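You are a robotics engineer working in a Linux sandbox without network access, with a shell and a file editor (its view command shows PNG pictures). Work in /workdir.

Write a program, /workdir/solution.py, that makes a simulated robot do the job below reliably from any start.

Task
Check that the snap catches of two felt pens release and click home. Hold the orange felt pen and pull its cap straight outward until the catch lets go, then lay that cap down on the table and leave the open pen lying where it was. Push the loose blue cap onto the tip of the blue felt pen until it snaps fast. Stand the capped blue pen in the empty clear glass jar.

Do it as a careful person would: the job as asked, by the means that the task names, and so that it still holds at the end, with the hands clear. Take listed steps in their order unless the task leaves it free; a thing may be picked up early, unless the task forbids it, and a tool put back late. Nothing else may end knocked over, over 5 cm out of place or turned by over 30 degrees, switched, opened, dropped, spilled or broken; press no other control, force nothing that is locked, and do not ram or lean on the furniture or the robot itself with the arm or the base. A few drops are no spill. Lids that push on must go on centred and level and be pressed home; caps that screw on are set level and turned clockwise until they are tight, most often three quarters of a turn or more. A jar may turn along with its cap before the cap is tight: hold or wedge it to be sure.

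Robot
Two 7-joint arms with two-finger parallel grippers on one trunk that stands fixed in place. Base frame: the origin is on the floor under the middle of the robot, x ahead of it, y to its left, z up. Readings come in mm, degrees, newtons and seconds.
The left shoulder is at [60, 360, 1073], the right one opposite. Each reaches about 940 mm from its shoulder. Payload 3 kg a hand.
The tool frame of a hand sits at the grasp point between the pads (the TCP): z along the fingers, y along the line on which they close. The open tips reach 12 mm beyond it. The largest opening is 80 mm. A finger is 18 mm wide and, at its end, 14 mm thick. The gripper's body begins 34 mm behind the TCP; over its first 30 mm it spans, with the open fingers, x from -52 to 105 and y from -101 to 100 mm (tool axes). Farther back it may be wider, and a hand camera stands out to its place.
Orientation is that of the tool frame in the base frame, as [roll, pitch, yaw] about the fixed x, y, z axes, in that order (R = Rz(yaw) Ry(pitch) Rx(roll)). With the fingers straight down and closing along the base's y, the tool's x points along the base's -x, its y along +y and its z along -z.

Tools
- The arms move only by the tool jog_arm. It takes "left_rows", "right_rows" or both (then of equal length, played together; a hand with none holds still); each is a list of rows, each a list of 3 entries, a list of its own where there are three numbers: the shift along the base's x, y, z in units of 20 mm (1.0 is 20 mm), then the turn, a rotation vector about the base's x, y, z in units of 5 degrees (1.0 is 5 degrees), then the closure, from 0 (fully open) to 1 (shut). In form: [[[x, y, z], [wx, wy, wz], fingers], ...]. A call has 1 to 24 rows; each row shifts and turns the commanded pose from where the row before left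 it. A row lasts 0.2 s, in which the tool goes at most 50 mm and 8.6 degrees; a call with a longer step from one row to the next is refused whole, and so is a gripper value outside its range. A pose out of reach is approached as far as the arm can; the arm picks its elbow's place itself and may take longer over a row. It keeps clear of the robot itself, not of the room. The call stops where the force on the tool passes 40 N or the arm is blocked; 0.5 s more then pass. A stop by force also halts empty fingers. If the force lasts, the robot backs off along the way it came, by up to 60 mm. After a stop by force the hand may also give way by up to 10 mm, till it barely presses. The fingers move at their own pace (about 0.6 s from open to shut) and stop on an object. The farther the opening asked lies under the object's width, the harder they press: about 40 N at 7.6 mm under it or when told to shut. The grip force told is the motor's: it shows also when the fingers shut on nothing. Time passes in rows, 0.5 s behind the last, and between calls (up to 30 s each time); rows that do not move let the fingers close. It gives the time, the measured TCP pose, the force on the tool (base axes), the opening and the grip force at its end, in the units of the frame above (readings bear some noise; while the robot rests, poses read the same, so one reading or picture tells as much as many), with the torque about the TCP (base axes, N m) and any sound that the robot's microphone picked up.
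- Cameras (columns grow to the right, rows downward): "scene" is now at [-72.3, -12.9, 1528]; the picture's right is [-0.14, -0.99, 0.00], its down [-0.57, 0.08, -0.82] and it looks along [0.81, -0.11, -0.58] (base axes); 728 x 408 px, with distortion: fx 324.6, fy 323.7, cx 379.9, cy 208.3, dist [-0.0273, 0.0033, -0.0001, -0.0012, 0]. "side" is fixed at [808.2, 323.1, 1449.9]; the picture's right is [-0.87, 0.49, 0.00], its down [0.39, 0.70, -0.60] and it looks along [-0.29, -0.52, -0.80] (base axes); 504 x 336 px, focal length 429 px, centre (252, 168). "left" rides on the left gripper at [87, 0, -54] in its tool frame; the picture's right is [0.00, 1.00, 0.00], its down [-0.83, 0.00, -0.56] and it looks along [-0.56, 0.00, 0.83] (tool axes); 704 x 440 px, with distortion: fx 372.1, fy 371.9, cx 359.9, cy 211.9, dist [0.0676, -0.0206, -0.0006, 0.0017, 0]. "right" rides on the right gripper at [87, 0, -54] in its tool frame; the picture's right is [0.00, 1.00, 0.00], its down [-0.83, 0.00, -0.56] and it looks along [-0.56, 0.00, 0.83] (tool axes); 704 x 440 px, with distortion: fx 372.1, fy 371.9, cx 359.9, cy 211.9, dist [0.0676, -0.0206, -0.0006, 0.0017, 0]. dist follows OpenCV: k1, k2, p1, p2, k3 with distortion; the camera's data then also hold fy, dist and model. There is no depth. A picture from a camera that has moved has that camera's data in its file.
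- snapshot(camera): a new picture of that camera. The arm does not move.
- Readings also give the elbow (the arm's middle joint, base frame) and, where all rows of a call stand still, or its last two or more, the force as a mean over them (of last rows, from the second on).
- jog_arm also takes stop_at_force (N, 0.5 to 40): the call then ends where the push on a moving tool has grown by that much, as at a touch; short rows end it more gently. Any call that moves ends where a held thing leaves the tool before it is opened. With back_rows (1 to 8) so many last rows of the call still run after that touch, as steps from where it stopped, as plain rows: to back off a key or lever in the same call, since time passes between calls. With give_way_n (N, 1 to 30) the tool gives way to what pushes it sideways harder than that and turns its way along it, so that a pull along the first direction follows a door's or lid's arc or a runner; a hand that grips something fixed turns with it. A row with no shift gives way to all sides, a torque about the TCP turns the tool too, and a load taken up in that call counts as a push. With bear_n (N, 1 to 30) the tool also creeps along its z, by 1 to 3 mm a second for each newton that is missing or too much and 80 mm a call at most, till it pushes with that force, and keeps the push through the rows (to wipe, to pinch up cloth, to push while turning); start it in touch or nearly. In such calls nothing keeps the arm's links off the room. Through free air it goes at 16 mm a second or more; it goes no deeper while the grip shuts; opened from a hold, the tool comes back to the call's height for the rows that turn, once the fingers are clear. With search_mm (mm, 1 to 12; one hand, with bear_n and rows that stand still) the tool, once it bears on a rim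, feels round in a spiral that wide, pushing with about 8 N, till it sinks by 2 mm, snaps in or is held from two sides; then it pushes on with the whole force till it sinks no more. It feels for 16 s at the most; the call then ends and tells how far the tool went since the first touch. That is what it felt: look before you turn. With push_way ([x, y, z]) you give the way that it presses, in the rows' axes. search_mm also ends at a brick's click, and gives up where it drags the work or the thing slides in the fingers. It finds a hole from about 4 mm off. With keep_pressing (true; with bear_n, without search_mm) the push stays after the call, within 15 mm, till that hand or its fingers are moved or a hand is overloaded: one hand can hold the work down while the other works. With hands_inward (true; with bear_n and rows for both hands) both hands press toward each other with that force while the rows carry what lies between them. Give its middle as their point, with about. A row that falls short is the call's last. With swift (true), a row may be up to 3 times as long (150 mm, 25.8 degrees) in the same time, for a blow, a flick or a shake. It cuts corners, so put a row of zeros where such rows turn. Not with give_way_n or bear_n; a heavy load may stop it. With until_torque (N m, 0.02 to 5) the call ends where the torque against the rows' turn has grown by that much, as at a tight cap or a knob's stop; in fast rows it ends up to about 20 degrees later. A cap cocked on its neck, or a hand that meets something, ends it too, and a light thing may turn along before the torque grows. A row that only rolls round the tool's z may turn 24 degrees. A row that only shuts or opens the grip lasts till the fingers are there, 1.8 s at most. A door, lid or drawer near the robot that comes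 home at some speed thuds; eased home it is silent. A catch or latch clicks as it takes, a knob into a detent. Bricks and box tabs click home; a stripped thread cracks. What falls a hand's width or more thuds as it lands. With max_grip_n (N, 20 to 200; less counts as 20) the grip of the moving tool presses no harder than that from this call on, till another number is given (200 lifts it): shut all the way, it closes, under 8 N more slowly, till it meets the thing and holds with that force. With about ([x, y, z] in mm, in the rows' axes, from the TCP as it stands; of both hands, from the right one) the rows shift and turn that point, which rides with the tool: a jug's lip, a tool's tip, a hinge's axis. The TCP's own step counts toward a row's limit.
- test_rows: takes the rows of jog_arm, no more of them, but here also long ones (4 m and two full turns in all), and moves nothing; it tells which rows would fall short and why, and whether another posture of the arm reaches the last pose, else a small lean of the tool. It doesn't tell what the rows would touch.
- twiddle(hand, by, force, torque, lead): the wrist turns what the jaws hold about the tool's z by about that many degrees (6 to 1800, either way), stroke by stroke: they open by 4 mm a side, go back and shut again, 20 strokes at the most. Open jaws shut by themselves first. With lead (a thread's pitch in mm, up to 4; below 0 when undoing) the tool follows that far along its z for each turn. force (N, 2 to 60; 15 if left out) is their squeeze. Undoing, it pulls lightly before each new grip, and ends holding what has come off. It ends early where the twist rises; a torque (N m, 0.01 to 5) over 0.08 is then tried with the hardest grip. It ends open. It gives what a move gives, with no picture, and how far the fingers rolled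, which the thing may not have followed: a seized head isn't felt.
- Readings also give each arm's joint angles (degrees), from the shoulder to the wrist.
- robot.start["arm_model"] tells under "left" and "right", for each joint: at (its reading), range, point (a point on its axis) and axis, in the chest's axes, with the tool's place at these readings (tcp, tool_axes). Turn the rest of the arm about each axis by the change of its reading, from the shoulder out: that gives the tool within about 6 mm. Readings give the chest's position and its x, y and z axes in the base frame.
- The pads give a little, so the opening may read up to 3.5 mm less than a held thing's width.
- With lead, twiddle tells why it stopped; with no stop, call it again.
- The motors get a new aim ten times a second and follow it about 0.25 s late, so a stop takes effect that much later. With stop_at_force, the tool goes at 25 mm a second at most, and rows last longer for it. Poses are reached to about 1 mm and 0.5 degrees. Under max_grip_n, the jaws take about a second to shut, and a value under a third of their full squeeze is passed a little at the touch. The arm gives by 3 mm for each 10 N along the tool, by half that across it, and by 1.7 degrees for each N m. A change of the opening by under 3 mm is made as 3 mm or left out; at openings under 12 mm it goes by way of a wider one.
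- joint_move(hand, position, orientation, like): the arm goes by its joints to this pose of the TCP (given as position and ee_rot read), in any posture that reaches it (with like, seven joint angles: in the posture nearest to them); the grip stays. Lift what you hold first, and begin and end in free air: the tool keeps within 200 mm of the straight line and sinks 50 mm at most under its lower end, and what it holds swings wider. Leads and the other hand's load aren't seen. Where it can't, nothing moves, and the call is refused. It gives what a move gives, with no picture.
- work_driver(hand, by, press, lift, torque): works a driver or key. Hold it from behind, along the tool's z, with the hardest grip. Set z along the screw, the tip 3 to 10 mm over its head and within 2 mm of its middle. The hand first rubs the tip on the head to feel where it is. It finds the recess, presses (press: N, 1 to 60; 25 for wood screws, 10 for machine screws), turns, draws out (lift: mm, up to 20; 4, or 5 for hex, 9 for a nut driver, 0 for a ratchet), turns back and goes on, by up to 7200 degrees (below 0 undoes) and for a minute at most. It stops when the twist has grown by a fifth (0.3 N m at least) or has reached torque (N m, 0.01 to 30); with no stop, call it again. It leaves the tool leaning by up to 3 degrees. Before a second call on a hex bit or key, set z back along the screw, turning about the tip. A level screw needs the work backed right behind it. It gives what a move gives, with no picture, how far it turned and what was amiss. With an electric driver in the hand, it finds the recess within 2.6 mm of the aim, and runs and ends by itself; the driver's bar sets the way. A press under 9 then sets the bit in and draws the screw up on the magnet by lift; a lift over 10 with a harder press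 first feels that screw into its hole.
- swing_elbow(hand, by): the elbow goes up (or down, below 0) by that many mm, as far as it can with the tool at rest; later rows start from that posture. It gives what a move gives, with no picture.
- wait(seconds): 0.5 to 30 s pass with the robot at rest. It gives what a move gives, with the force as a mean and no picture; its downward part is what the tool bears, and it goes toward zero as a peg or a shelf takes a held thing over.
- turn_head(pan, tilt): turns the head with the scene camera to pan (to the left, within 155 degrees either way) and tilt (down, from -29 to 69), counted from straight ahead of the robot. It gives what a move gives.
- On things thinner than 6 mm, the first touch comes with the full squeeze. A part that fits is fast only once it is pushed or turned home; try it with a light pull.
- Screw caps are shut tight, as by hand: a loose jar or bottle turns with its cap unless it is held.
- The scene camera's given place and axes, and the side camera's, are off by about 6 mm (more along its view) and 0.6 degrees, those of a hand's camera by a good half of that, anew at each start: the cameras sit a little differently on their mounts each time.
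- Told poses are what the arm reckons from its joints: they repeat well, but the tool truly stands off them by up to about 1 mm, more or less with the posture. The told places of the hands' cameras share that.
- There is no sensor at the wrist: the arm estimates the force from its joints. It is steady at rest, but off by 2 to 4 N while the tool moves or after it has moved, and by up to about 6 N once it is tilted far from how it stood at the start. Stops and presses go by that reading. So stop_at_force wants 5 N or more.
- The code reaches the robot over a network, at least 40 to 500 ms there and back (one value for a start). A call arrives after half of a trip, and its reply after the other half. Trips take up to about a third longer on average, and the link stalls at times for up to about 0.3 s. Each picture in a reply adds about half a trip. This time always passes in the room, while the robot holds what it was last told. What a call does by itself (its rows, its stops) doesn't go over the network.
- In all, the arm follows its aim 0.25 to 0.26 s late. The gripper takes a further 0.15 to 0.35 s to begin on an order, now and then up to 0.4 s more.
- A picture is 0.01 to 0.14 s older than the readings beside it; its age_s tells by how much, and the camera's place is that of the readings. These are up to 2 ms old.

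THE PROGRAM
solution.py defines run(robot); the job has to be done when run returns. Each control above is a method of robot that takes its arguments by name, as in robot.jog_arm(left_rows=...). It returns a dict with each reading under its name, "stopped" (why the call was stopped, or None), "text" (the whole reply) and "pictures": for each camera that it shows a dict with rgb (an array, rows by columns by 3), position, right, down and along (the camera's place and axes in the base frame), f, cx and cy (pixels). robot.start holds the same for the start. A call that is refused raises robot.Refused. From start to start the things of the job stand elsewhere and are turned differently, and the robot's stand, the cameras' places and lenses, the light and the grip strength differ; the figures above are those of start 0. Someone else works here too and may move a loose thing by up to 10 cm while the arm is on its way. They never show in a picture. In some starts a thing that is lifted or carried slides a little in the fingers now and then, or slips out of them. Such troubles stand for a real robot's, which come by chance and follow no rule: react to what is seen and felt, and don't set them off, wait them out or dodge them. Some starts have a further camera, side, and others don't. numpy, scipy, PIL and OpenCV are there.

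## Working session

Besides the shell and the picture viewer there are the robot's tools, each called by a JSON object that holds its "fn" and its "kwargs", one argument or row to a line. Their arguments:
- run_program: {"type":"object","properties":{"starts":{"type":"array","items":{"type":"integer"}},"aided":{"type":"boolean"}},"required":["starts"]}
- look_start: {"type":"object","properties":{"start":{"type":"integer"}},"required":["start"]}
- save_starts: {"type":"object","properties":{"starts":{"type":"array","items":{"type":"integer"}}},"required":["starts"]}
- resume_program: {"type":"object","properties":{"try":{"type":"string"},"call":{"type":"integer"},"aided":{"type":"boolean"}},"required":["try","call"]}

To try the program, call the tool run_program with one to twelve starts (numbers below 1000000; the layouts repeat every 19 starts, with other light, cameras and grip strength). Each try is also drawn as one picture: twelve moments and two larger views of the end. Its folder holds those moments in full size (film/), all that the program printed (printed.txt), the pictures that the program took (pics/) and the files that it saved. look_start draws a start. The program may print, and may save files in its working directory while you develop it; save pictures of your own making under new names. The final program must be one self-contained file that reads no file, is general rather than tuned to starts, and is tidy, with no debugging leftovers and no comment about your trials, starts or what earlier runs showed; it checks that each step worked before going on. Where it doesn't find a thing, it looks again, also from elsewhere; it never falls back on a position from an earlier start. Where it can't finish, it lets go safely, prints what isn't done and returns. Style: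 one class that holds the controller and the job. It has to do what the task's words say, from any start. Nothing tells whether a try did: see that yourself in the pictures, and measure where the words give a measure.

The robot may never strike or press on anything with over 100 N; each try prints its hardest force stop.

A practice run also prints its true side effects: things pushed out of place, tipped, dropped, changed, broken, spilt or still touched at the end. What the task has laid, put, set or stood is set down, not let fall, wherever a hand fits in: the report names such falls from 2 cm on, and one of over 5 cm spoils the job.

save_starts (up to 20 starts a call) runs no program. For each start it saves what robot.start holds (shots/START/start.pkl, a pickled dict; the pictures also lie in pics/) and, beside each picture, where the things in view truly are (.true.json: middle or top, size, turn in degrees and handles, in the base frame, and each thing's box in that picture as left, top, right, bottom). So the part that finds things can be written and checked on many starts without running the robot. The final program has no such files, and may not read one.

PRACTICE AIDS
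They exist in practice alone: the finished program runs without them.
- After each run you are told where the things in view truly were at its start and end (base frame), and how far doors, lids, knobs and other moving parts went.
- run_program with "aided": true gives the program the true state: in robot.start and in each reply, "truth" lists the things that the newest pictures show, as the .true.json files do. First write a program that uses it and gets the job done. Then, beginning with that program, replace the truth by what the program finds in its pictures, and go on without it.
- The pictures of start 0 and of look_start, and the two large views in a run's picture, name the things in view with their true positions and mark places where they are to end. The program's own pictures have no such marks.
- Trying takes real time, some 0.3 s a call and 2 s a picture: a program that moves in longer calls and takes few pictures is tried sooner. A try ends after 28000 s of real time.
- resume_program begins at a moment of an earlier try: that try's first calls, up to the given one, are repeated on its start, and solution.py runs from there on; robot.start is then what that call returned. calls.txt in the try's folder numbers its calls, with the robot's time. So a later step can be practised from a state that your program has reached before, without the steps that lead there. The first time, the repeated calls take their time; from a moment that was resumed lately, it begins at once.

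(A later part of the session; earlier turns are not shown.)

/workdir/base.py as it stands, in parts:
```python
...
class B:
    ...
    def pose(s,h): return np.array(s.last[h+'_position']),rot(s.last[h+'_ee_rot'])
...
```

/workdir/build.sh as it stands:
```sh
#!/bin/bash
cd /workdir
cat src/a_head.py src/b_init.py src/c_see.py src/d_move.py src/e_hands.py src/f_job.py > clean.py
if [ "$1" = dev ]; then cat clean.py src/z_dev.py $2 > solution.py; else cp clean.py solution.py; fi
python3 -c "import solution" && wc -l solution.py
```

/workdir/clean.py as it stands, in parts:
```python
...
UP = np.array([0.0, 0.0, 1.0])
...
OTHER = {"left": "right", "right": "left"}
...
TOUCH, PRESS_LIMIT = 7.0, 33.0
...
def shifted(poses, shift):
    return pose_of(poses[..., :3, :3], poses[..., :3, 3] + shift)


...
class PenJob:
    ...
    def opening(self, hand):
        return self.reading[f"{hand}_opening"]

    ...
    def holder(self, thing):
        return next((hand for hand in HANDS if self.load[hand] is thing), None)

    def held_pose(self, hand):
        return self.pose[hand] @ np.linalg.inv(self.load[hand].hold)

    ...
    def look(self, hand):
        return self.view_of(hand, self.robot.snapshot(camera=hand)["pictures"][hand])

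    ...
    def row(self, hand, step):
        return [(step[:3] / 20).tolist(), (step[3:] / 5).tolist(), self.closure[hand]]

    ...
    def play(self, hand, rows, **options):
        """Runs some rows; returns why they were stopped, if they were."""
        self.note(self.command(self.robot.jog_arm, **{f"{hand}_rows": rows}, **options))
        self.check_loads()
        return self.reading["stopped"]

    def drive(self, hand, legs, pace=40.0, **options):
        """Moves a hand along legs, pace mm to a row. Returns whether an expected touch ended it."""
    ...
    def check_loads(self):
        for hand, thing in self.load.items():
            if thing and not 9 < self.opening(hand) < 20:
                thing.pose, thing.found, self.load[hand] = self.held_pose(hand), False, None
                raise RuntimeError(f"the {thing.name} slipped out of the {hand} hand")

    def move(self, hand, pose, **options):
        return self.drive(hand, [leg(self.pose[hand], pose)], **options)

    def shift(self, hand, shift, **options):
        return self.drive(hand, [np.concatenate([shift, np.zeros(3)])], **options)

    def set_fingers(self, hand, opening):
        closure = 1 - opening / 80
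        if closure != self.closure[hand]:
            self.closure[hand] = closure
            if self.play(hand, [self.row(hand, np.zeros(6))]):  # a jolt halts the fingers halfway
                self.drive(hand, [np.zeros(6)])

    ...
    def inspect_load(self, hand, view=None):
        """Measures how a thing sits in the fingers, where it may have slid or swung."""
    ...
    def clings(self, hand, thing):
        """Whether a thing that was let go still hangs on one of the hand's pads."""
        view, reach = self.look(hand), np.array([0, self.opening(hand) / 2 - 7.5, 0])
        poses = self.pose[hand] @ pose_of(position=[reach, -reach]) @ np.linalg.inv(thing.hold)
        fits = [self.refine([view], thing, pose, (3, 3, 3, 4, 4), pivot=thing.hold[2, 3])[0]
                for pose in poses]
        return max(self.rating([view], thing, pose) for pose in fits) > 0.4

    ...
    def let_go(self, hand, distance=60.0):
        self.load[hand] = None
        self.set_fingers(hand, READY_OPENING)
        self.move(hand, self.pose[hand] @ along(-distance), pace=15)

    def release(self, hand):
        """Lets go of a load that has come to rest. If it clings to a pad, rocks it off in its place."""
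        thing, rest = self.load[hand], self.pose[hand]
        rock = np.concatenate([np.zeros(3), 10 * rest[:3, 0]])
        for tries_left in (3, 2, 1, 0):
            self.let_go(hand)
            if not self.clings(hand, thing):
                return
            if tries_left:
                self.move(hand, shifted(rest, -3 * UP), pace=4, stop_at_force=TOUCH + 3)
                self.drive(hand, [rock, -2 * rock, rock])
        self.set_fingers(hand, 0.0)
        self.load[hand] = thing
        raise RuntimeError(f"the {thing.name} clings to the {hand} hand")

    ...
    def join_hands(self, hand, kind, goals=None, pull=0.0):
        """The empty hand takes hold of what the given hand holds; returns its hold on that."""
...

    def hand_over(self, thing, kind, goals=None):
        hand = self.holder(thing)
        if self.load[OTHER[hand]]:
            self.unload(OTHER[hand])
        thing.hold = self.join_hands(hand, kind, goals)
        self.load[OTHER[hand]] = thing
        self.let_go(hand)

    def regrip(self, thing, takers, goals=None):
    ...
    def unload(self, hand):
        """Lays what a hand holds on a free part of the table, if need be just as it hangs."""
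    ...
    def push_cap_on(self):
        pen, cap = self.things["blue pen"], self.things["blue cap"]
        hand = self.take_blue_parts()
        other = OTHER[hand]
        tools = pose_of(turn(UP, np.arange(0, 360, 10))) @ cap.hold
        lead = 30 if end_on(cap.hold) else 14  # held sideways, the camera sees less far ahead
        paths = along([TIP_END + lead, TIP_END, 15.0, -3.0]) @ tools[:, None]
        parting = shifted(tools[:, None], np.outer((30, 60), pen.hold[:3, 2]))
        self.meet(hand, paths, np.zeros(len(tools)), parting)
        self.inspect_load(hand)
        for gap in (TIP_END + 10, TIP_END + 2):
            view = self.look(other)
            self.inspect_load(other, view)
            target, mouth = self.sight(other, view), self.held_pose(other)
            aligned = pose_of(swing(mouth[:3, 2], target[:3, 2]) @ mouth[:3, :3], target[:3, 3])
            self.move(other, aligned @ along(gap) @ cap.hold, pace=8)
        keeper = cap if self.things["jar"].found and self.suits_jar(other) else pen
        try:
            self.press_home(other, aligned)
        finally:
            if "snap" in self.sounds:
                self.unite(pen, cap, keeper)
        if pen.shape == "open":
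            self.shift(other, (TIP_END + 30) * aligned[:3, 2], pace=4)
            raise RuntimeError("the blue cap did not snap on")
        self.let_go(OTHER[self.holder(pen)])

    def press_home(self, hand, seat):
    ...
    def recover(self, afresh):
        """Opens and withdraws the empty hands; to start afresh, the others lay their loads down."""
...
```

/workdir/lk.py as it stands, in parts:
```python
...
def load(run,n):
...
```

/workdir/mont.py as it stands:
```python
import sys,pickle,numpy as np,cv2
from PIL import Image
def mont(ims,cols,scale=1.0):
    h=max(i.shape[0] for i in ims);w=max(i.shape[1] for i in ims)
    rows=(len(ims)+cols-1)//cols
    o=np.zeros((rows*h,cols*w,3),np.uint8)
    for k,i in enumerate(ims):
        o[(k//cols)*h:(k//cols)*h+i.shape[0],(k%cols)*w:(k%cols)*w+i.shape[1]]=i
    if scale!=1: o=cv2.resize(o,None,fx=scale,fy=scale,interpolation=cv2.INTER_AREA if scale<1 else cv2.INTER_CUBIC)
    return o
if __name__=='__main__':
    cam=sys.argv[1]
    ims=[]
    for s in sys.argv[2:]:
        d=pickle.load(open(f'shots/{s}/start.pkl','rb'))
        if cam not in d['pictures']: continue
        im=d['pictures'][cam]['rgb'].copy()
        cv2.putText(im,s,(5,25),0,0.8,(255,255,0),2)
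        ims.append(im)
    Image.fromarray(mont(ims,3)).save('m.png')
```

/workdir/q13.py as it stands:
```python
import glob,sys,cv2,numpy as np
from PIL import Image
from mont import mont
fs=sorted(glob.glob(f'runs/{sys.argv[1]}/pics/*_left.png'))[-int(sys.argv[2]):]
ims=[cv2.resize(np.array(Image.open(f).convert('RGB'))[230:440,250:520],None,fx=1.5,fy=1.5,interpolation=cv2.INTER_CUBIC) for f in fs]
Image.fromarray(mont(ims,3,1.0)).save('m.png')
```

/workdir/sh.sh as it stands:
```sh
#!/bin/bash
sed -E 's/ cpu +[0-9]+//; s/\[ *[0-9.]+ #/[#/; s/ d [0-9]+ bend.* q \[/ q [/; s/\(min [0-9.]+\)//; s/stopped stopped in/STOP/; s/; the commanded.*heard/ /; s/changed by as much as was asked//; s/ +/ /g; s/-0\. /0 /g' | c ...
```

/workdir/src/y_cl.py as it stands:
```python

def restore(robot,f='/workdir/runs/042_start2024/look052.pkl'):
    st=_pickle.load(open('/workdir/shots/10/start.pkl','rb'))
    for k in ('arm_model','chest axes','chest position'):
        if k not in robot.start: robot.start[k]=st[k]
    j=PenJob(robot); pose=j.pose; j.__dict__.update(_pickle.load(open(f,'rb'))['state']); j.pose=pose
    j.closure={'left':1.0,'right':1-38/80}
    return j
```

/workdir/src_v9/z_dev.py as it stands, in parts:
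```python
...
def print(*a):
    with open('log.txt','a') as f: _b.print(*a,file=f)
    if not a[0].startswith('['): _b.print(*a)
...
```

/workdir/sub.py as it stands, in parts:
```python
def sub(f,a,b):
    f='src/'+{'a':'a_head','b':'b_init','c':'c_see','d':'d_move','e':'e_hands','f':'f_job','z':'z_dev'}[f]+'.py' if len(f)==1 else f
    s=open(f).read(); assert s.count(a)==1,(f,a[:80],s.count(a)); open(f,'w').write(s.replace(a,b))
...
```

View /workdir/m.png

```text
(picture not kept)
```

```bash
cd /workdir; cat > src/y_x.py <<'E'
def run(robot):
    j=restore(robot); h='left'; pen=j.load[h]; rest=j.pose[h]; pen.pose=j.held_pose(h)
    j.shift(h,100*UP,pace=10)
    j.inspect_load(h)
    hold=pen.hold
    new=j.join_hands(h,'barrel')
    pen.hold=new; j.load['right']=pen; j.load[h]=None
    j.sounds=''
    for o in (20,24,30,38):
        j.set_fingers(h,o); print('open',o,j.opening(h),j.opening('right'),j.reading['left_contact_force'],j.reading['right_contact_force'],j.sounds); j.look(h)
    j.let_go(h); j.look(h); print('after',j.sounds,j.reading['left_contact_force'])
    j.run()
E
./build.sh dev "src/y_cl.py src/y_x.py"
```

```text
1707 solution.py
```

{"fn": "resume_program", "kwargs": {
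  "try": "042_start2024",
  "call": 162
}}

```text
start 2024: the program ran to its end; ended at 861 s after 592 calls; force stops 0; side effects: felt pen/cap on the floor; picture: runs/044_start2024/film.png
truly, at the start (base frame, mm): felt pen middle [666.0, 196.0, 727.0], turned -90.0 degrees; felt pen middle [666.0, -100.0, 727.0], turned -90.0 degrees; water jar top [681.0, 110.0, 724.0], turned -145.0 degrees; felt pen lid middle [650.0, -30.0, 739.0], turned -90.0 degrees; felt pen lid middle [615.0, 194.0, 728.0], turned -90.0 degrees; spin art machine on-off key middle [863.0, -321.0, 755.0], slid to -0.0 (shut 0.0, open 4.0); water jar middle [681.0, 110.0, 762.0], turned -145.0 degrees; wooden disc middle [896.0, -102.0, 722.0], turned -90.0 degrees; rechargeable cell middle [985.0, -189.0, 768.0], turned -90.0 degrees; spin art machine turntable middle [985.0, -315.0, 758.0], turned to 0.0 degrees (shut 0.0, open 360.0); spin art machine middle [967.0, -306.0, 769.0], turned -90.0 degrees
truly, at the end (base frame, mm): felt pen middle [675.0, 197.0, 727.0], turned -87.0 degrees; felt pen middle [672.0, -17.0, 727.0], turned 60.0 degrees; water jar top [681.0, 110.0, 724.0], turned -145.0 degrees; felt pen lid middle [670.0, 257.0, 728.0], turned 120.0 degrees; water jar middle [681.0, 110.0, 762.0], turned -145.0 degrees; wooden disc middle [896.0, -102.0, 722.0], turned -90.0 degrees; blank plywood gift tag middle [880.0, 218.0, 721.0], turned -90.0 degrees; craft stick frame middle [920.0, 50.0, 722.0], turned -90.0 degrees; scratch art board middle [892.0, 390.0, 721.0], turned -90.0 degrees; glue gun trigger middle [1025.0, 24.0, 812.0], slid to -0.0 (shut 0.0, open 8.0); wooden disc middle [996.0, -102.0, 722.0], turned -90.0 degrees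; rechargeable cell middle [985.0, -189.0, 768.0], turned -90.0 degrees; glue gun middle [1025.0, 43.0, 796.0], turned -90.0 degrees; ink pad middle [972.0, 218.0, 726.0], turned -90.0 degrees; glue gun on-off key middle [1025.0, 21.0, 753.0], slid to -0.0 (shut 0.0, open 4.0); spin art machine on-off key middle [863.0, -321.0, 755.0], slid to -0.0 (shut 0.0, open 4.0)
truly, parts that move: spin art machine on-off key slides from 0 (shut) to 4 (open) mm: -0 at the start, -0 to -0 on the way, -0 at the end; spin art machine turntable turns from 0 (shut) to 360 (open) degrees: 0 at the start, 0 to 0 on the way, 0 at the end; spin art machine paint arm turns from 0 (shut) to 90 (open) degrees: 0 at the start, 0 to 0 on the way, 0 at the end; glue gun trigger slides from 0 (shut) to 8 (open) mm: -0 at the start, -0 to -0 on the way, -0 at the end; glue gun on-off key slides from 0 (shut) to 4 (open) mm: -0 at the start, -0 to -0 on the way, -0 at the end
open 20 20.5 12.7 [2.0, -0.2, 1.7] [-1.4, 0.4, 0.4] 
open 24 24.2 12.7 [-0.4, -0.1, 0.5] [1.4, 0.2, 0.4] 
open 30 29.4 12.7 [-2.3, -0.2, 0.6] [4.1, 0.2, 0.4] 
open 38 36.6 13.0 [-3.1, 0.4, 0.1] [4.4, 0.2, 1.2] 
after pop [2.3, 1.2, 0.9]
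Setback: the left hand missed the blue pen.
Setback: the left hand missed the blue pen.
Setback: the left hand missed the blue pen.
Setback: the left hand missed the blue pen.
Setback: the blue pen slipped out of the right hand.
Setback: the left hand missed the blue pen.
Setback: the left hand missed the blue pen.
Setback: the left hand missed the blue pen.
Setback: the blue pen slipped out of the right hand.
Setback: the left hand missed the blue pen.
Setback: the left hand missed the blue pen.
Setback: the left hand missed the blue pen.
Setback: the left hand missed the blue pen.
Setback: the left hand missed the blue pen.
Setback: the left hand missed the blue pen.
Setback: the blue pen slipped out of the right hand.
Setback: the left hand missed the blue pen.
Setback: the left hand missed the blue pen.
Setback: the left hand missed the blue pen.
Setback: the left hand missed the blue pen.
Not done: standing the blue pen in the jar.
```

```bash
cd /workdir; head -40 runs/044_start2024/log.txt | ./sh.sh 170; cat q12.py; grep -n snapshot runs/044_start2024/calls.txt | sed -n 1,200p | awk '{print $1}' | cut -d: -f2 | tr '\n' ' '
```

```text
[#2] inspect left blue pen sup 0.94 change [ 0. 0 0 0. 0. -0.] at [683.9 110.9 887.8] ax [0 0 1.]
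[#2] >> meet left
[#4] travel right to a free place cost 0.0 [ 671. -240. 900.] z [ 0. 0. -1.] x [-1. 0. 0.] q [ 7 25 4 111 -2 44 13]
[#6] travel left to meet the other cost 3.4 [651. 50. 877.] z [ 0.31 -0.54 -0.78] x [ 0.13 0.84 -0.53] q [-20 43 45 121 -13 0 -69]
[#8] travel right to the other's blue pen cost 2.7 [685. -47. 846.] z [-0.13 0.8 -0.58] x [-0.31 0.53 0.79] q [-2 47 22 93 53 51 43]
[#9] inspect left blue pen sup 0.89 change [0 0. 0. 0 0.1 0 ] at [670.3 16.5 827.4] ax [-0.31 0.53 0.79]
[#10] sight right [ 0.7 0.8 -1.1 -1.1 0 -0.4] at [670.9 16.7 826.7] ax [-0.31 0.54 0.78]
[#12] sight right [ 0.5 1.5 -1.9 -1.3 -0.1 -0.5] at [670.6 17. 826.1] ax [-0.31 0.55 0.78]
[#16] seized right 12.7 30.1 off [ 0.4 0.5 -1.2 0 0.3 0.2]
open 20 20.5 12.7 [2.0, -0.2, 1.7] [-1.4, 0.4, 0.4] 
open 24 24.2 12.7 [-0.4, -0.1, 0.5] [1.4, 0.2, 0.4] 
open 30 29.4 12.7 [-2.3, -0.2, 0.6] [4.1, 0.2, 0.4] 
open 38 36.6 13.0 [-3.1, 0.4, 0.1] [4.4, 0.2, 1.2] 
[#24] let go left [648. 49.3 875.9] [-3.1, 0.4, 0.1] 
[#25] stopped None heard pop
after pop [2.3, 1.2, 0.9]
[#26] >> survey
[#28] travel right to a free place cost 0.0 [ 671. -246. 791.] z [0 0 -1.] x [-1. 0 0.] q [ 12 37 -2 110 2 33 9]
[#30] travel left to a free place cost 0.0 [565. 186. 967.] z [ 0.01 0. -1. ] x [-1. -0.01 -0.01] q [-16 6 35 129 -5 46 23]
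[#31] detect jar 1.0 at [678.2 110.4 767.9] ax [0 0. 1.]
[#31] detect orange pen 1.0 at [677.8 195.6 727.7] ax [-1. -0.04 0. ]
[#31] detect orange cap 1.0 at [671.7 255.4 730.5] ax [ 0.88 0.47 0 ]
[#31] >> stand_in_jar
[#31] >> hand_over blue pen end
[#31] >> meet right
[#33] travel left to a free place cost 0.0 [670. 286. 900.] z [-0.01 0. -1. ] x [-1. 0 0.01] q [-18 27 26 112 -16 46 17]
[#35] travel right to meet the other cost 3.3 [680. -5. 810.] z [-0.21 0.8 -0.56] x [-0.36 0.47 0.81] q [ 2 56 22 85 50 53 42]
[#37] travel left to the other's blue pen cost 1.7 [628. 65. 918.] z [ 0.36 -0.47 -0.81] x [-0.44 0.67 -0.59] q [-22 32 46 128 -22 -1 -21]
[#38] inspect right blue pen sup 0.80 change [ 0.9 0.1 -0.1 0 -0.4 0.2] at [671.1 10. 825.7] ax [-0.36 0.48 0.8 ]
[#39] sight left [-0.7 1. 5.3 2.5 1.2 0.4] at [670. 12.2 830.1] ax [-0.35 0.44 0.83]
[#41] sight left [-0.7 1. 6.1 2.3 1.1 0.4] at [669.2 12.9 830.6] ax [-0.35 0.44 0.83]
[#43] stopped None heard thud, thud, thud
Setback: the left hand missed the blue pen.
[#45] >> recover
[#45] let go left [647.4 39.7 880.9] [2.0, 1.2, 1.4] 
[#47] >> survey
[#49] travel right to a free place cost 0.0 [ 670. -247. 791.] z [-0.01 0 -1. ] x [-1. -0.01 0.01] q [ 12 37 -2 110 2 33 9]
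[#51] travel left to a free place cost 0.0 [557. 171. 989.] z [ 0. 0 -1.] x [-1. 0 -0.] q [-21 4 42 128 -3 49 23]
[#52] detect jar 1.0 at [678.7 110. 768.4] ax [0 0. 1.]
[#52] detect orange pen 1.0 at [678.1 195.5 728. ] ax [-1. -0.04 0 ]
import glob,sys,cv2,numpy as np
from PIL import Image
from mont import mont
run,a,b,cols,sc=sys.argv[1],int(sys.argv[2]),int(sys.argv[3]),int(sys.argv[4]),float(sys.argv[5])
fs=[f for f in sorted(glob.glob(f'runs/{run}/pics/*.png')) if not f.split('/')[-1].startswith('000')]
calls=[l.split()[0] for l in open(f'runs/{run}/calls.txt') if 'snapshot' in l]
ims=[]
for f,c in zip(fs,calls):
    if a<=int(c)<=b:
        im=np.array(Image.open(f).convert('RGB')); cv2.putText(im,f'#{c} '+f.split('/')[-1],(5,25),0,0.9,(255,255,0),2); ims.append(im)
print(len(fs),len(calls),len(ims))
Image.fromarray(mont(ims,cols,sc)).save('m.png')
1 2 3 4 7 10 14 17 23 31 32 34 45 51 52 56 62 63 69 72 78 82 88 89 92 95 100 103 110 116 119 122 128 133 134 136 148 153 155 157 159 164 171 172 174 180 182 184 186 188 193 200 201 203 214 221 222 224 235 242 243 245 256 262 263 266 269 274 277 283 288 289 291 305 308 311 314 320 327 328 330 341 348 349 351 362 368 369 372 375 380 383 389 394 395 397 408 418 421 426 429 435 442 443 445 456 463 464 466 477 483 484 487 490 495 498 504 509 510 512 523 530 531 533 544 551 552 554 565 571 572 575 578 583 586 592 597 598 600 611 621 624 627 630 636 643 644 646 657 664 665 667 678 684 685 688 691 696 699 705 710 711 713 724 731 732 734 745 751 752 
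```

```bash
cd /workdir; ls runs/044_start2024/pics | sed -n 1,24p | tr '\n' ' '; python3 - <<'E'
import glob,cv2,numpy as np
from PIL import Image
from mont import mont
import os
fs=sorted(glob.glob('runs/044_start2024/pics/*.png'))
fs=[f for f in fs if 'left' in f and 176<=int(os.path.basename(f)[:3])<=205]
print(fs)
ims=[]
for f in fs[:9]:
    im=np.array(Image.open(f).convert('RGB'))[60:440,160:560].copy(); cv2.putText(im,os.path.basename(f),(5,25),0,0.8,(255,255,0),2); ims.append(im)
Image.fromarray(mont(ims,3,1.0)).save('m.png')
E
```

```text
194_left.json 194_left.png 202_left.json 202_left.png 203_right.json 203_right.png 205_right.json 205_right.png 212_left.json 212_left.png 214_left.json 214_left.png 216_left.json 216_left.png 218_left.json 218_left.png 220_left.json 220_left.png 226_left.json 226_left.png 233_right.json 233_right.png 234_left.json 234_left.png ['runs/044_start2024/pics/194_left.png', 'runs/044_start2024/pics/202_left.png']
```

View /workdir/m.png

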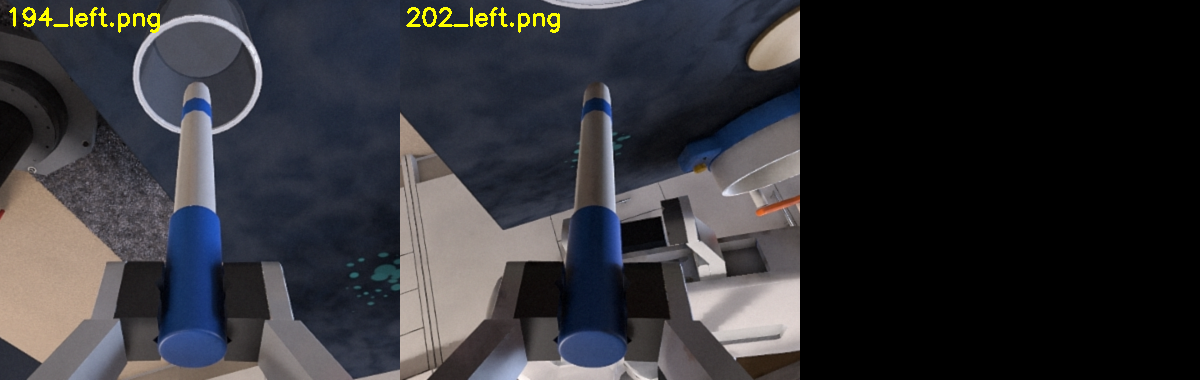

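```bash
cd /workdir; python3 - <<'E'
import glob,cv2,numpy as np
from PIL import Image
from mont import mont
import os
fs=sorted(glob.glob('runs/044_start2024/pics/*.png'))
fs=[f for f in fs if 'left' in f and 212<=int(os.path.basename(f)[:3])<=226]
ims=[]
for f in fs[:6]:
    im=np.array(Image.open(f).convert('RGB'))[100:440,160:560].copy(); cv2.putText(im,os.path.basename(f),(5,25),0,0.8,(255,255,0),2); ims.append(im)
Image.fromarray(mont(ims,3,1.0)).save('m.png')
E
```

```text
(no output)
```

View /workdir/m.png

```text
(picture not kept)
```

```bash
cd /workdir; cat > src/y_x.py <<'E'
def run(robot):
    j=restore(robot); h='left'; pen=j.load[h]; rest=j.pose[h]; pen.pose=j.held_pose(h)
    def check(t):
        j.move(h,rest,pace=4)
        j.let_go(h,20.); r=j.clings(h,pen); print(t,'clings',r,j.sounds)
        if r: j.move(h,rest,pace=4,stop_at_force=TOUCH)
        return r
    if not check('plain'): return
    Z=np.zeros(3)
    for f in (10,20):
        for name,step in (('+y',np.r_[3*rest[:3,1],Z]),('-y',np.r_[-3*rest[:3,1],Z]),('x',np.r_[3*rest[:3,0],Z]),('twist',np.r_[Z,8*rest[:3,2]])):
            j.play(h,[j.row(h,0*step)]*4+[j.row(h,step)]*5,bear_n=f)
            print(name,f,j.reading['stopped'],(j.pose[h]-rest)[:3,3].round(1),j.reading['left_contact_force'],j.reading['left_ft_torque']); j.look(h)
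            j.play(h,[j.row(h,-step)]*5,bear_n=f)
            if not check(f'{name} {f}'): return
E
./build.sh dev "src/y_cl.py src/y_x.py"
```

```text
1710 solution.py
```

{"fn": "resume_program", "kwargs": {
  "try": "042_start2024",
  "call": 162
}}

```text
start 2024: the program ran to its end; ended at 225 s after 25 calls; force stops 0; side effects: none; picture: runs/045_start2024/film.png
truly, at the start (base frame, mm): felt pen middle [666.0, 196.0, 727.0], turned -90.0 degrees; felt pen middle [666.0, -100.0, 727.0], turned -90.0 degrees; water jar top [681.0, 110.0, 724.0], turned -145.0 degrees; felt pen lid middle [650.0, -30.0, 739.0], turned -90.0 degrees; felt pen lid middle [615.0, 194.0, 728.0], turned -90.0 degrees; spin art machine on-off key middle [863.0, -321.0, 755.0], slid to -0.0 (shut 0.0, open 4.0); water jar middle [681.0, 110.0, 762.0], turned -145.0 degrees; wooden disc middle [896.0, -102.0, 722.0], turned -90.0 degrees; rechargeable cell middle [985.0, -189.0, 768.0], turned -90.0 degrees; spin art machine turntable middle [985.0, -315.0, 758.0], turned to 0.0 degrees (shut 0.0, open 360.0); spin art machine middle [967.0, -306.0, 769.0], turned -90.0 degrees
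truly, at the end (base frame, mm): felt pen middle [675.0, 197.0, 727.0], turned -87.0 degrees; felt pen middle [677.0, 104.0, 781.0], turned -153.0 degrees; water jar top [681.0, 110.0, 724.0], turned -144.0 degrees; felt pen lid middle [669.0, 77.0, 824.0], turned -175.0 degrees; water jar middle [681.0, 110.0, 762.0], turned -144.0 degrees; felt pen lid middle [670.0, 257.0, 728.0], turned 120.0 degrees; blank plywood gift tag middle [880.0, 218.0, 721.0], turned -90.0 degrees; spin art machine on-off key middle [863.0, -321.0, 755.0], slid to -0.0 (shut 0.0, open 4.0); craft stick frame middle [920.0, 50.0, 722.0], turned -90.0 degrees; wooden disc middle [896.0, -102.0, 722.0], turned -90.0 degrees; ink pad middle [972.0, 218.0, 726.0], turned -90.0 degrees; rechargeable cell middle [985.0, -189.0, 768.0], turned -90.0 degrees; glue gun middle [1025.0, 43.0, 796.0], turned -90.0 degrees; spin art machine middle [967.0, -306.0, 769.0], turned -90.0 degrees; spin art machine turntable middle [985.0, -315.0, 758.0], turned to 0.0 degrees (shut 0.0, open 360.0); scratch art board middle [892.0, 390.0, 721.0], turned -90.0 degrees
truly, parts that move: spin art machine on-off key slides from 0 (shut) to 4 (open) mm: -0 at the start, -0 to -0 on the way, -0 at the end; spin art machine turntable turns from 0 (shut) to 360 (open) degrees: 0 at the start, 0 to 0 on the way, 0 at the end
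Clings: blue pen
plain clings True 
+y 10 None [14.  -8.2 -2.5] [-0.1, 1.6, 7.8] [-0.08, -0.15, 0.27]
Clings: blue pen
+y 10 clings True 
-y 10 None [-11.7   6.2  -0.3] [3.1, -1.0, 10.5] [-0.04, -0.08, -0.01]
Clings: blue pen
-y 10 clings True 
x 10 None [ 8.4 11.1 -1.2] [0.4, -1.2, 9.8] [-0.27, 0.1, 0.08]
x 10 clings False
```

```bash
cd /workdir; cat > src/y_x.py <<'E'
def run(robot):
    j=restore(robot); h='left'; pen=j.load[h]; rest=j.pose[h]; pen.pose=j.held_pose(h)
    def check(t):
        j.move(h,rest,pace=4)
        j.let_go(h,20.); r=j.clings(h,pen); print(t,'clings',r,j.sounds)
        if r: j.move(h,rest,pace=4,stop_at_force=TOUCH)
        return r
    if not check('plain'): return
    Z=np.zeros(3)
    for f in (10,10):
        for name,step in (('x',np.r_[3*rest[:3,0],Z]),('-x',np.r_[-3*rest[:3,0],Z])):
            j.play(h,[j.row(h,0*step)]*4+[j.row(h,step)]*5,bear_n=f)
            print(name,f,j.reading['stopped'],(j.pose[h]-rest)[:3,3].round(1),j.reading['left_contact_force'],j.reading['left_ft_torque']); j.look(h)
            j.play(h,[j.row(h,-step)]*5,bear_n=f); j.look(h)
            if not check(f'{name} {f}'): return
E
./build.sh dev "src/y_cl.py src/y_x.py"; python3 q13.py 045_start2024 7
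```

```text
1710 solution.py
```

View /workdir/m.png

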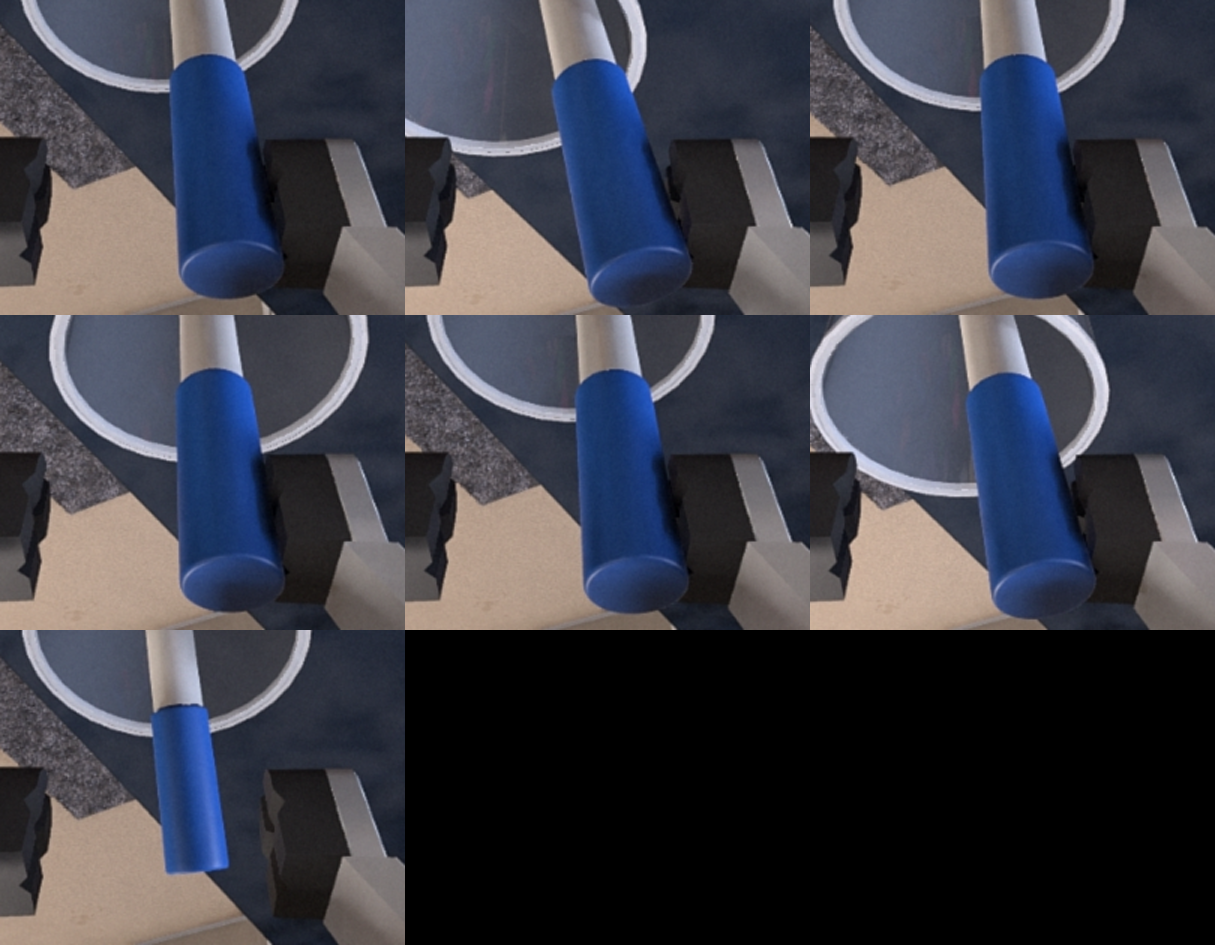

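{"fn": "resume_program", "kwargs": {
  "try": "042_start2024",
  "call": 162
}}

```text
start 2024: the program ran to its end; ended at 226 s after 28 calls; force stops 0; side effects: none; picture: runs/046_start2024/film.png
truly, at the start (base frame, mm): felt pen middle [666.0, 196.0, 727.0], turned -90.0 degrees; felt pen middle [666.0, -100.0, 727.0], turned -90.0 degrees; water jar top [681.0, 110.0, 724.0], turned -145.0 degrees; felt pen lid middle [650.0, -30.0, 739.0], turned -90.0 degrees; felt pen lid middle [615.0, 194.0, 728.0], turned -90.0 degrees; spin art machine on-off key middle [863.0, -321.0, 755.0], slid to -0.0 (shut 0.0, open 4.0); water jar middle [681.0, 110.0, 762.0], turned -145.0 degrees; wooden disc middle [896.0, -102.0, 722.0], turned -90.0 degrees; rechargeable cell middle [985.0, -189.0, 768.0], turned -90.0 degrees; spin art machine turntable middle [985.0, -315.0, 758.0], turned to 0.0 degrees (shut 0.0, open 360.0); spin art machine middle [967.0, -306.0, 769.0], turned -90.0 degrees
truly, at the end (base frame, mm): felt pen middle [675.0, 197.0, 727.0], turned -87.0 degrees; felt pen middle [682.0, 90.0, 787.0], turned 161.0 degrees; water jar top [681.0, 110.0, 724.0], turned -145.0 degrees; felt pen lid middle [679.0, 77.0, 837.0], turned 138.0 degrees; water jar middle [681.0, 110.0, 762.0], turned -145.0 degrees; felt pen lid middle [670.0, 257.0, 728.0], turned 120.0 degrees; blank plywood gift tag middle [880.0, 218.0, 721.0], turned -90.0 degrees; spin art machine on-off key middle [863.0, -321.0, 755.0], slid to -0.0 (shut 0.0, open 4.0); craft stick frame middle [920.0, 50.0, 722.0], turned -90.0 degrees; wooden disc middle [896.0, -102.0, 722.0], turned -90.0 degrees; ink pad middle [972.0, 218.0, 726.0], turned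 -90.0 degrees; rechargeable cell middle [985.0, -189.0, 768.0], turned -90.0 degrees; glue gun middle [1025.0, 43.0, 796.0], turned -90.0 degrees; spin art machine middle [967.0, -306.0, 769.0], turned -90.0 degrees; spin art machine turntable middle [985.0, -315.0, 758.0], turned to 0.0 degrees (shut 0.0, open 360.0); scratch art board middle [892.0, 390.0, 721.0], turned -90.0 degrees
truly, parts that move: spin art machine on-off key slides from 0 (shut) to 4 (open) mm: -0 at the start, -0 to -0 on the way, -0 at the end; spin art machine turntable turns from 0 (shut) to 360 (open) degrees: 0 at the start, 0 to 0 on the way, 0 at the end
Clings: blue pen
plain clings True 
x 10 None [ 8.2 10.7 -1.3] [-0.7, -1.2, 9.1] [-0.2, -0.02, 0.27]
Clings: blue pen
x 10 clings True 
-x 10 None [ -6.7 -13.6  -0.6] [1.3, 0.7, 9.3] [0.02, 0.19, -0.03]
Clings: blue pen
-x 10 clings True 
x 10 None [  7.9  11.9 -26.1] [-0.1, 1.8, 7.3] [-0.2, 0.01, 0.04]
x 10 clings False
```

```bash
cd /workdir; cp -r src src_v10pre; cat sub.py; python3 - <<'E'
from sub import *
sub('e','''        """Lets go of a load that has come to rest. If it clings to a pad, rocks it off in its place."""
        thing, rest = self.load[hand], self.pose[hand]
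        rock = np.concatenate([np.zeros(3), 10 * rest[:3, 0]])
        for tries_left in (3, 2, 1, 0):
''','''        """Lets go of a load that has come to rest. If it clings to a pad, rubs it off in its place."""
        thing, rest = self.load[hand], self.pose[hand]
        rub = [np.eye(6)[axis] * length for axis in (0, 1) for length in (14, -28, 14)]
        for tries_left in reversed(range(8)):
''')
sub('e','''                self.move(hand, shifted(rest, -3 * UP), pace=4, stop_at_force=TOUCH + 3)
                self.drive(hand, [rock, -2 * rock, rock])
''','''                self.move(hand, shifted(rest, -4 * UP), pace=4, stop_at_force=TOUCH + 3)
                self.drive(hand, rub, pace=5)
''')
sub('e','''        thing.hold = self.join_hands(hand, kind, goals)
        self.load[OTHER[hand]] = thing
        self.let_go(hand)
''','''        former = thing.hold
        thing.hold = self.join_hands(hand, kind, goals)
        self.load[OTHER[hand]] = thing
        self.part_hands(hand, former)
''')
sub('e','''    def hand_over(self, thing, kind, goals=None):
''','''    def part_hands(self, hand, hold):
        """One hand gives up its hold on the other's load. A cap that clings and comes along is put by."""
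        pen, self.sounds = self.load[OTHER[hand]], ""
        self.let_go(hand)
        if "pop" in self.sounds:
            cap = self.things[f"{pen.colour} cap"]
            self.set_fingers(hand, 0.0)
            pen.shape, cap.hold, self.load[hand] = "open", hold, cap
            self.check_loads()
            self.unload(hand)
            raise RuntimeError(f"the {cap.name} came off with the {hand} hand")

    def hand_over(self, thing, kind, goals=None):
''')
sub('f','''        self.let_go(OTHER[self.holder(pen)])
''','''        self.part_hands(OTHER[self.holder(pen)], cap.hold)
''')
E
grep -n -B8 -A3 "Clings" runs/029_start127/log.txt | ./sh.sh 140; ls runs/029_start127/*.pkl | tail -6; ls runs/023_start10/*.pkl | sed -n '30,40p' | tr '\n' ' '; grep -n -E "snap|>> lower|let go" runs/023_start10/log.txt | ./sh.sh 120 | head -12
cat > src/y_x.py <<'E'
def run(robot):
    j=restore(robot); h='left'; pen=j.load[h]; pen.pose=j.held_pose(h)
    j.release(h); pen.placed=True
    j.run()
E
./build.sh dev "src/y_cl.py src/y_x.py"
```

```text
def sub(f,a,b):
    f='src/'+{'a':'a_head','b':'b_init','c':'c_see','d':'d_move','e':'e_hands','f':'f_job','z':'z_dev'}[f]+'.py' if len(f)==1 else f
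    s=open(f).read(); assert s.count(a)==1,(f,a[:80],s.count(a)); open(f,'w').write(s.replace(a,b))
def between(f,a,b,new):
    """replace from the start of a up to (not including) b"""
    f='src/'+{'a':'a_head','b':'b_init','c':'c_see','d':'d_move','e':'e_hands','f':'f_job','z':'z_dev'}[f]+'.py'
    s=open(f).read(); assert s.count(a)==1,(a,s.count(a)); i=s.index(a); k=s.index(b,i+1) if b else len(s)
    open(f,'w').write(s[:i]+new+s[k:])
193-[#252] there True jar at [707.4 18.2 767.4] ax [0 0. 1.] table 719.5
194-[#254] inspect left blue pen sup 0.94 change [ 0. 0 0 0 0 -0.] at [707.7 18.4 852.6] ax [0 0. 1.]
195-[#254] there True jar at [707.5 18.8 767.6] ax [0 0. 1.] table 719.5
196-[#256] inspect left blue pen sup 0.86 change [0 0. 0. 0. 0. 0.] at [707.9 18.3 811.9] ax [0 0 1.]
197-[#256] there True jar at [707.7 19.2 766.8] ax [0 0. 1.] table 719.5
198-[#257] >> lower left
199-[#259] STOP row 13 (left hand): the force on the tool None
200-[#259] let go left [707.5 20.5 851.4] [-0.2, -0.4, -0.5] [708. 18.6 820.4]
201:Clings: blue pen
202-[#264] let go left [706.1 20.9 847.5] [-0.5, 0.3, -0.1] 
203-[#266] >> check_result
204-[#266] >> survey
runs/029_start127/look254.pkl
runs/029_start127/look256.pkl
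runs/029_start127/look262.pkl
runs/029_start127/look266.pkl
runs/029_start127/look269.pkl
runs/029_start127/look272.pkl
runs/023_start10/look128.pkl runs/023_start10/look131.pkl runs/023_start10/look137.pkl runs/023_start10/look148.pkl runs/023_start10/look151.pkl runs/023_start10/look154.pkl runs/023_start10/look160.pkl runs/023_start10/look165.pkl runs/023_start10/look166.pkl runs/023_start10/look168.pkl runs/023_start10/look180.pkl 33:[#47] >> lower left
35:[#49] let go left [658.3 249.1 738.1] [0.5, -2.0, -0.8] [652.8 246.4 723.8]
42:[#59] >> lower right
44:[#61] let go right [611.7 6.2 737.4] [-0.2, 0.6, 1.4] [659.6 6.3 726.2]
57:[#85] >> lower left
59:[#87] let go left [730. 200.1 737. ] [-1.2, -1.6, -1.0] [645.1 194.8 727.1]
77:[#101] let go left [610.1 -44.3 849.5] [1.4, -1.0, -1.6] 
78:[#102] let go right [ 667.3 -333. 899.9] [0.2, -1.0, 2.3] 
109:[#141] let go right [686.4 -41.6 807.6] [0.2, 0.6, -0.5] 
137:[#175] stopped None heard snap
141:[#177] let go right [663.4 5.5 808.2] [-0.1, -0.6, -2.4] 
154:[#193] >> lower left
1712 solution.py
```

{"fn": "resume_program", "kwargs": {
  "try": "042_start2024",
  "call": 162
}}

```text
start 2024: the program ran to its end; ended at 228 s after 26 calls; force stops 0; side effects: none; picture: runs/047_start2024/film.png
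truly, at the start (base frame, mm): felt pen middle [666.0, 196.0, 727.0], turned -90.0 degrees; felt pen middle [666.0, -100.0, 727.0], turned -90.0 degrees; water jar top [681.0, 110.0, 724.0], turned -145.0 degrees; felt pen lid middle [650.0, -30.0, 739.0], turned -90.0 degrees; felt pen lid middle [615.0, 194.0, 728.0], turned -90.0 degrees; spin art machine on-off key middle [863.0, -321.0, 755.0], slid to -0.0 (shut 0.0, open 4.0); water jar middle [681.0, 110.0, 762.0], turned -145.0 degrees; wooden disc middle [896.0, -102.0, 722.0], turned -90.0 degrees; rechargeable cell middle [985.0, -189.0, 768.0], turned -90.0 degrees; spin art machine turntable middle [985.0, -315.0, 758.0], turned to 0.0 degrees (shut 0.0, open 360.0); spin art machine middle [967.0, -306.0, 769.0], turned -90.0 degrees
truly, at the end (base frame, mm): felt pen middle [675.0, 197.0, 727.0], turned -87.0 degrees; felt pen middle [679.0, 117.0, 781.0], turned 135.0 degrees; water jar top [681.0, 110.0, 724.0], turned -145.0 degrees; felt pen lid middle [664.0, 140.0, 825.0], turned 108.0 degrees; felt pen lid middle [670.0, 257.0, 728.0], turned 120.0 degrees; water jar middle [681.0, 110.0, 762.0], turned -145.0 degrees; spin art machine on-off key middle [863.0, -321.0, 755.0], slid to -0.0 (shut 0.0, open 4.0); blank plywood gift tag middle [880.0, 218.0, 721.0], turned -90.0 degrees; wooden disc middle [896.0, -102.0, 722.0], turned -90.0 degrees; rechargeable cell middle [985.0, -189.0, 768.0], turned -90.0 degrees; scratch art board middle [892.0, 390.0, 721.0], turned -90.0 degrees; ink pad middle [972.0, 218.0, 726.0], turned -90.0 degrees; spin art machine turntable middle [985.0, -315.0, 758.0], turned to 0.0 degrees (shut 0.0, open 360.0); spin art machine middle [967.0, -306.0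, 769.0], turned -90.0 degrees; wooden stylus middle [952.0, 390.0, 724.0], turned -90.0 degrees; wooden disc middle [996.0, -102.0, 722.0], turned -90.0 degrees
truly, parts that move: spin art machine on-off key slides from 0 (shut) to 4 (open) mm: -0 at the start, -0 to -0 on the way, -0 at the end; spin art machine turntable turns from 0 (shut) to 360 (open) degrees: 0 at the start, 0 to 0 on the way, 0 at the end; glue gun on-off key slides from 0 (shut) to 4 (open) mm: -0 at the start, -0 to -0 on the way, -0 at the end; glue gun trigger slides from 0 (shut) to 8 (open) mm: -0 at the start, -0 to -0 on the way, -0 at the end
Clings: blue pen
The job is done.
```

```bash
cd /workdir; sed -n 257,262p runs/029_start127/calls.txt; grep -A4 ">> lower left" runs/023_start10/log.txt | tail -5 | ./sh.sh 120; cat > src/y_x.py <<'E'
def run(robot):
    y=robot.start['left_position'][1]
    st=_pickle.load(open('/workdir/shots/%d/start.pkl'%(127%19),'rb'))
    for k in ('arm_model','chest axes','chest position'):
        if k not in robot.start: robot.start[k]=st[k]
    j=restore(robot,'/workdir/runs/029_start127/look256.pkl'); h='left'; pen=j.load[h]; pen.pose=j.held_pose(h)
    j.release(h); pen.placed=True
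    j.run()
E
./build.sh dev "src/y_cl.py src/y_x.py"
```

```text
257 352.6 s jog_arm
258 353.6 s jog_arm
259 356.9 s jog_arm
260 358.1 s jog_arm
261 359.7 s jog_arm
262 359.9 s snapshot
[#193] >> lower left
[#195] STOP row 13 (left hand): the force on the tool None
[#195] let go left [682.7 113.9 850.8] [-0.6, -2.1, 0.2] [682.2 112.7 820.2]
[#197] >> check_result
[#197] >> survey
1716 solution.py
```

{"fn": "resume_program", "kwargs": {
  "try": "029_start127",
  "call": 259
}}

```text
start 127: the program ran to its end; ended at 383 s after 20 calls; force stops 0; side effects: none; picture: runs/048_start127/film.png
truly, at the start (base frame, mm): felt pen middle [666.0, 146.0, 727.0], turned -90.0 degrees; felt pen middle [666.0, -150.0, 727.0], turned -90.0 degrees; water jar top [705.0, 42.0, 724.0], turned 72.0 degrees; felt pen lid middle [615.0, 144.0, 728.0], turned -90.0 degrees; water jar middle [705.0, 42.0, 762.0], turned 72.0 degrees; felt pen lid middle [650.0, -80.0, 739.0], turned -90.0 degrees; spin art machine on-off key middle [863.0, -371.0, 755.0], slid to -0.0 (shut 0.0, open 4.0)
truly, at the end (base frame, mm): felt pen middle [665.0, 145.0, 727.0], turned -87.0 degrees; felt pen middle [697.0, 22.0, 782.0], turned 159.0 degrees; water jar top [708.0, 18.0, 724.0], turned 91.0 degrees; felt pen lid middle [682.0, 44.0, 826.0], turned 155.0 degrees; water jar middle [708.0, 18.0, 762.0], turned 91.0 degrees; felt pen lid middle [607.0, -13.0, 728.0], turned -90.0 degrees; blank plywood gift tag middle [880.0, 168.0, 721.0], turned -90.0 degrees; wooden disc middle [896.0, -152.0, 722.0], turned -90.0 degrees; craft stick frame middle [920.0, 0.0, 722.0], turned -90.0 degrees; scratch art board middle [892.0, 340.0, 721.0], turned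 -90.0 degrees; spin art machine on-off key middle [863.0, -371.0, 755.0], slid to -0.0 (shut 0.0, open 4.0)
truly, parts that move: spin art machine on-off key slides from 0 (shut) to 4 (open) mm: -0 at the start, -0 to -0 on the way, -0 at the end; spin art machine turntable turns from 0 (shut) to 360 (open) degrees: 0 at the start, 0 to 0 on the way, 0 at the end; glue gun trigger slides from 0 (shut) to 8 (open) mm: -0 at the start, -0 to -0 on the way, -0 at the end; glue gun on-off key slides from 0 (shut) to 4 (open) mm: -0 at the start, -0 to -0 on the way, -0 at the end; spin art machine paint arm turns from 0 (shut) to 90 (open) degrees: 0 at the start, 0 to 0 on the way, 0 at the end
Clings: blue pen
The job is done.
```

```bash
cd /workdir; cat > src/y_x.py <<'E'
def run(robot):
    j=restore(robot); h='left'; pen=j.load[h]; pen.pose=j.held_pose(h)
    j.shift(h,100*UP,pace=10)
    try:
        j.hand_over(pen,'barrel')
    except RuntimeError as e:
        print('Setback:',str(e)); j.recover(False)
    j.run()
E
./build.sh dev "src/y_cl.py src/y_x.py"
```

```text
1716 solution.py
```

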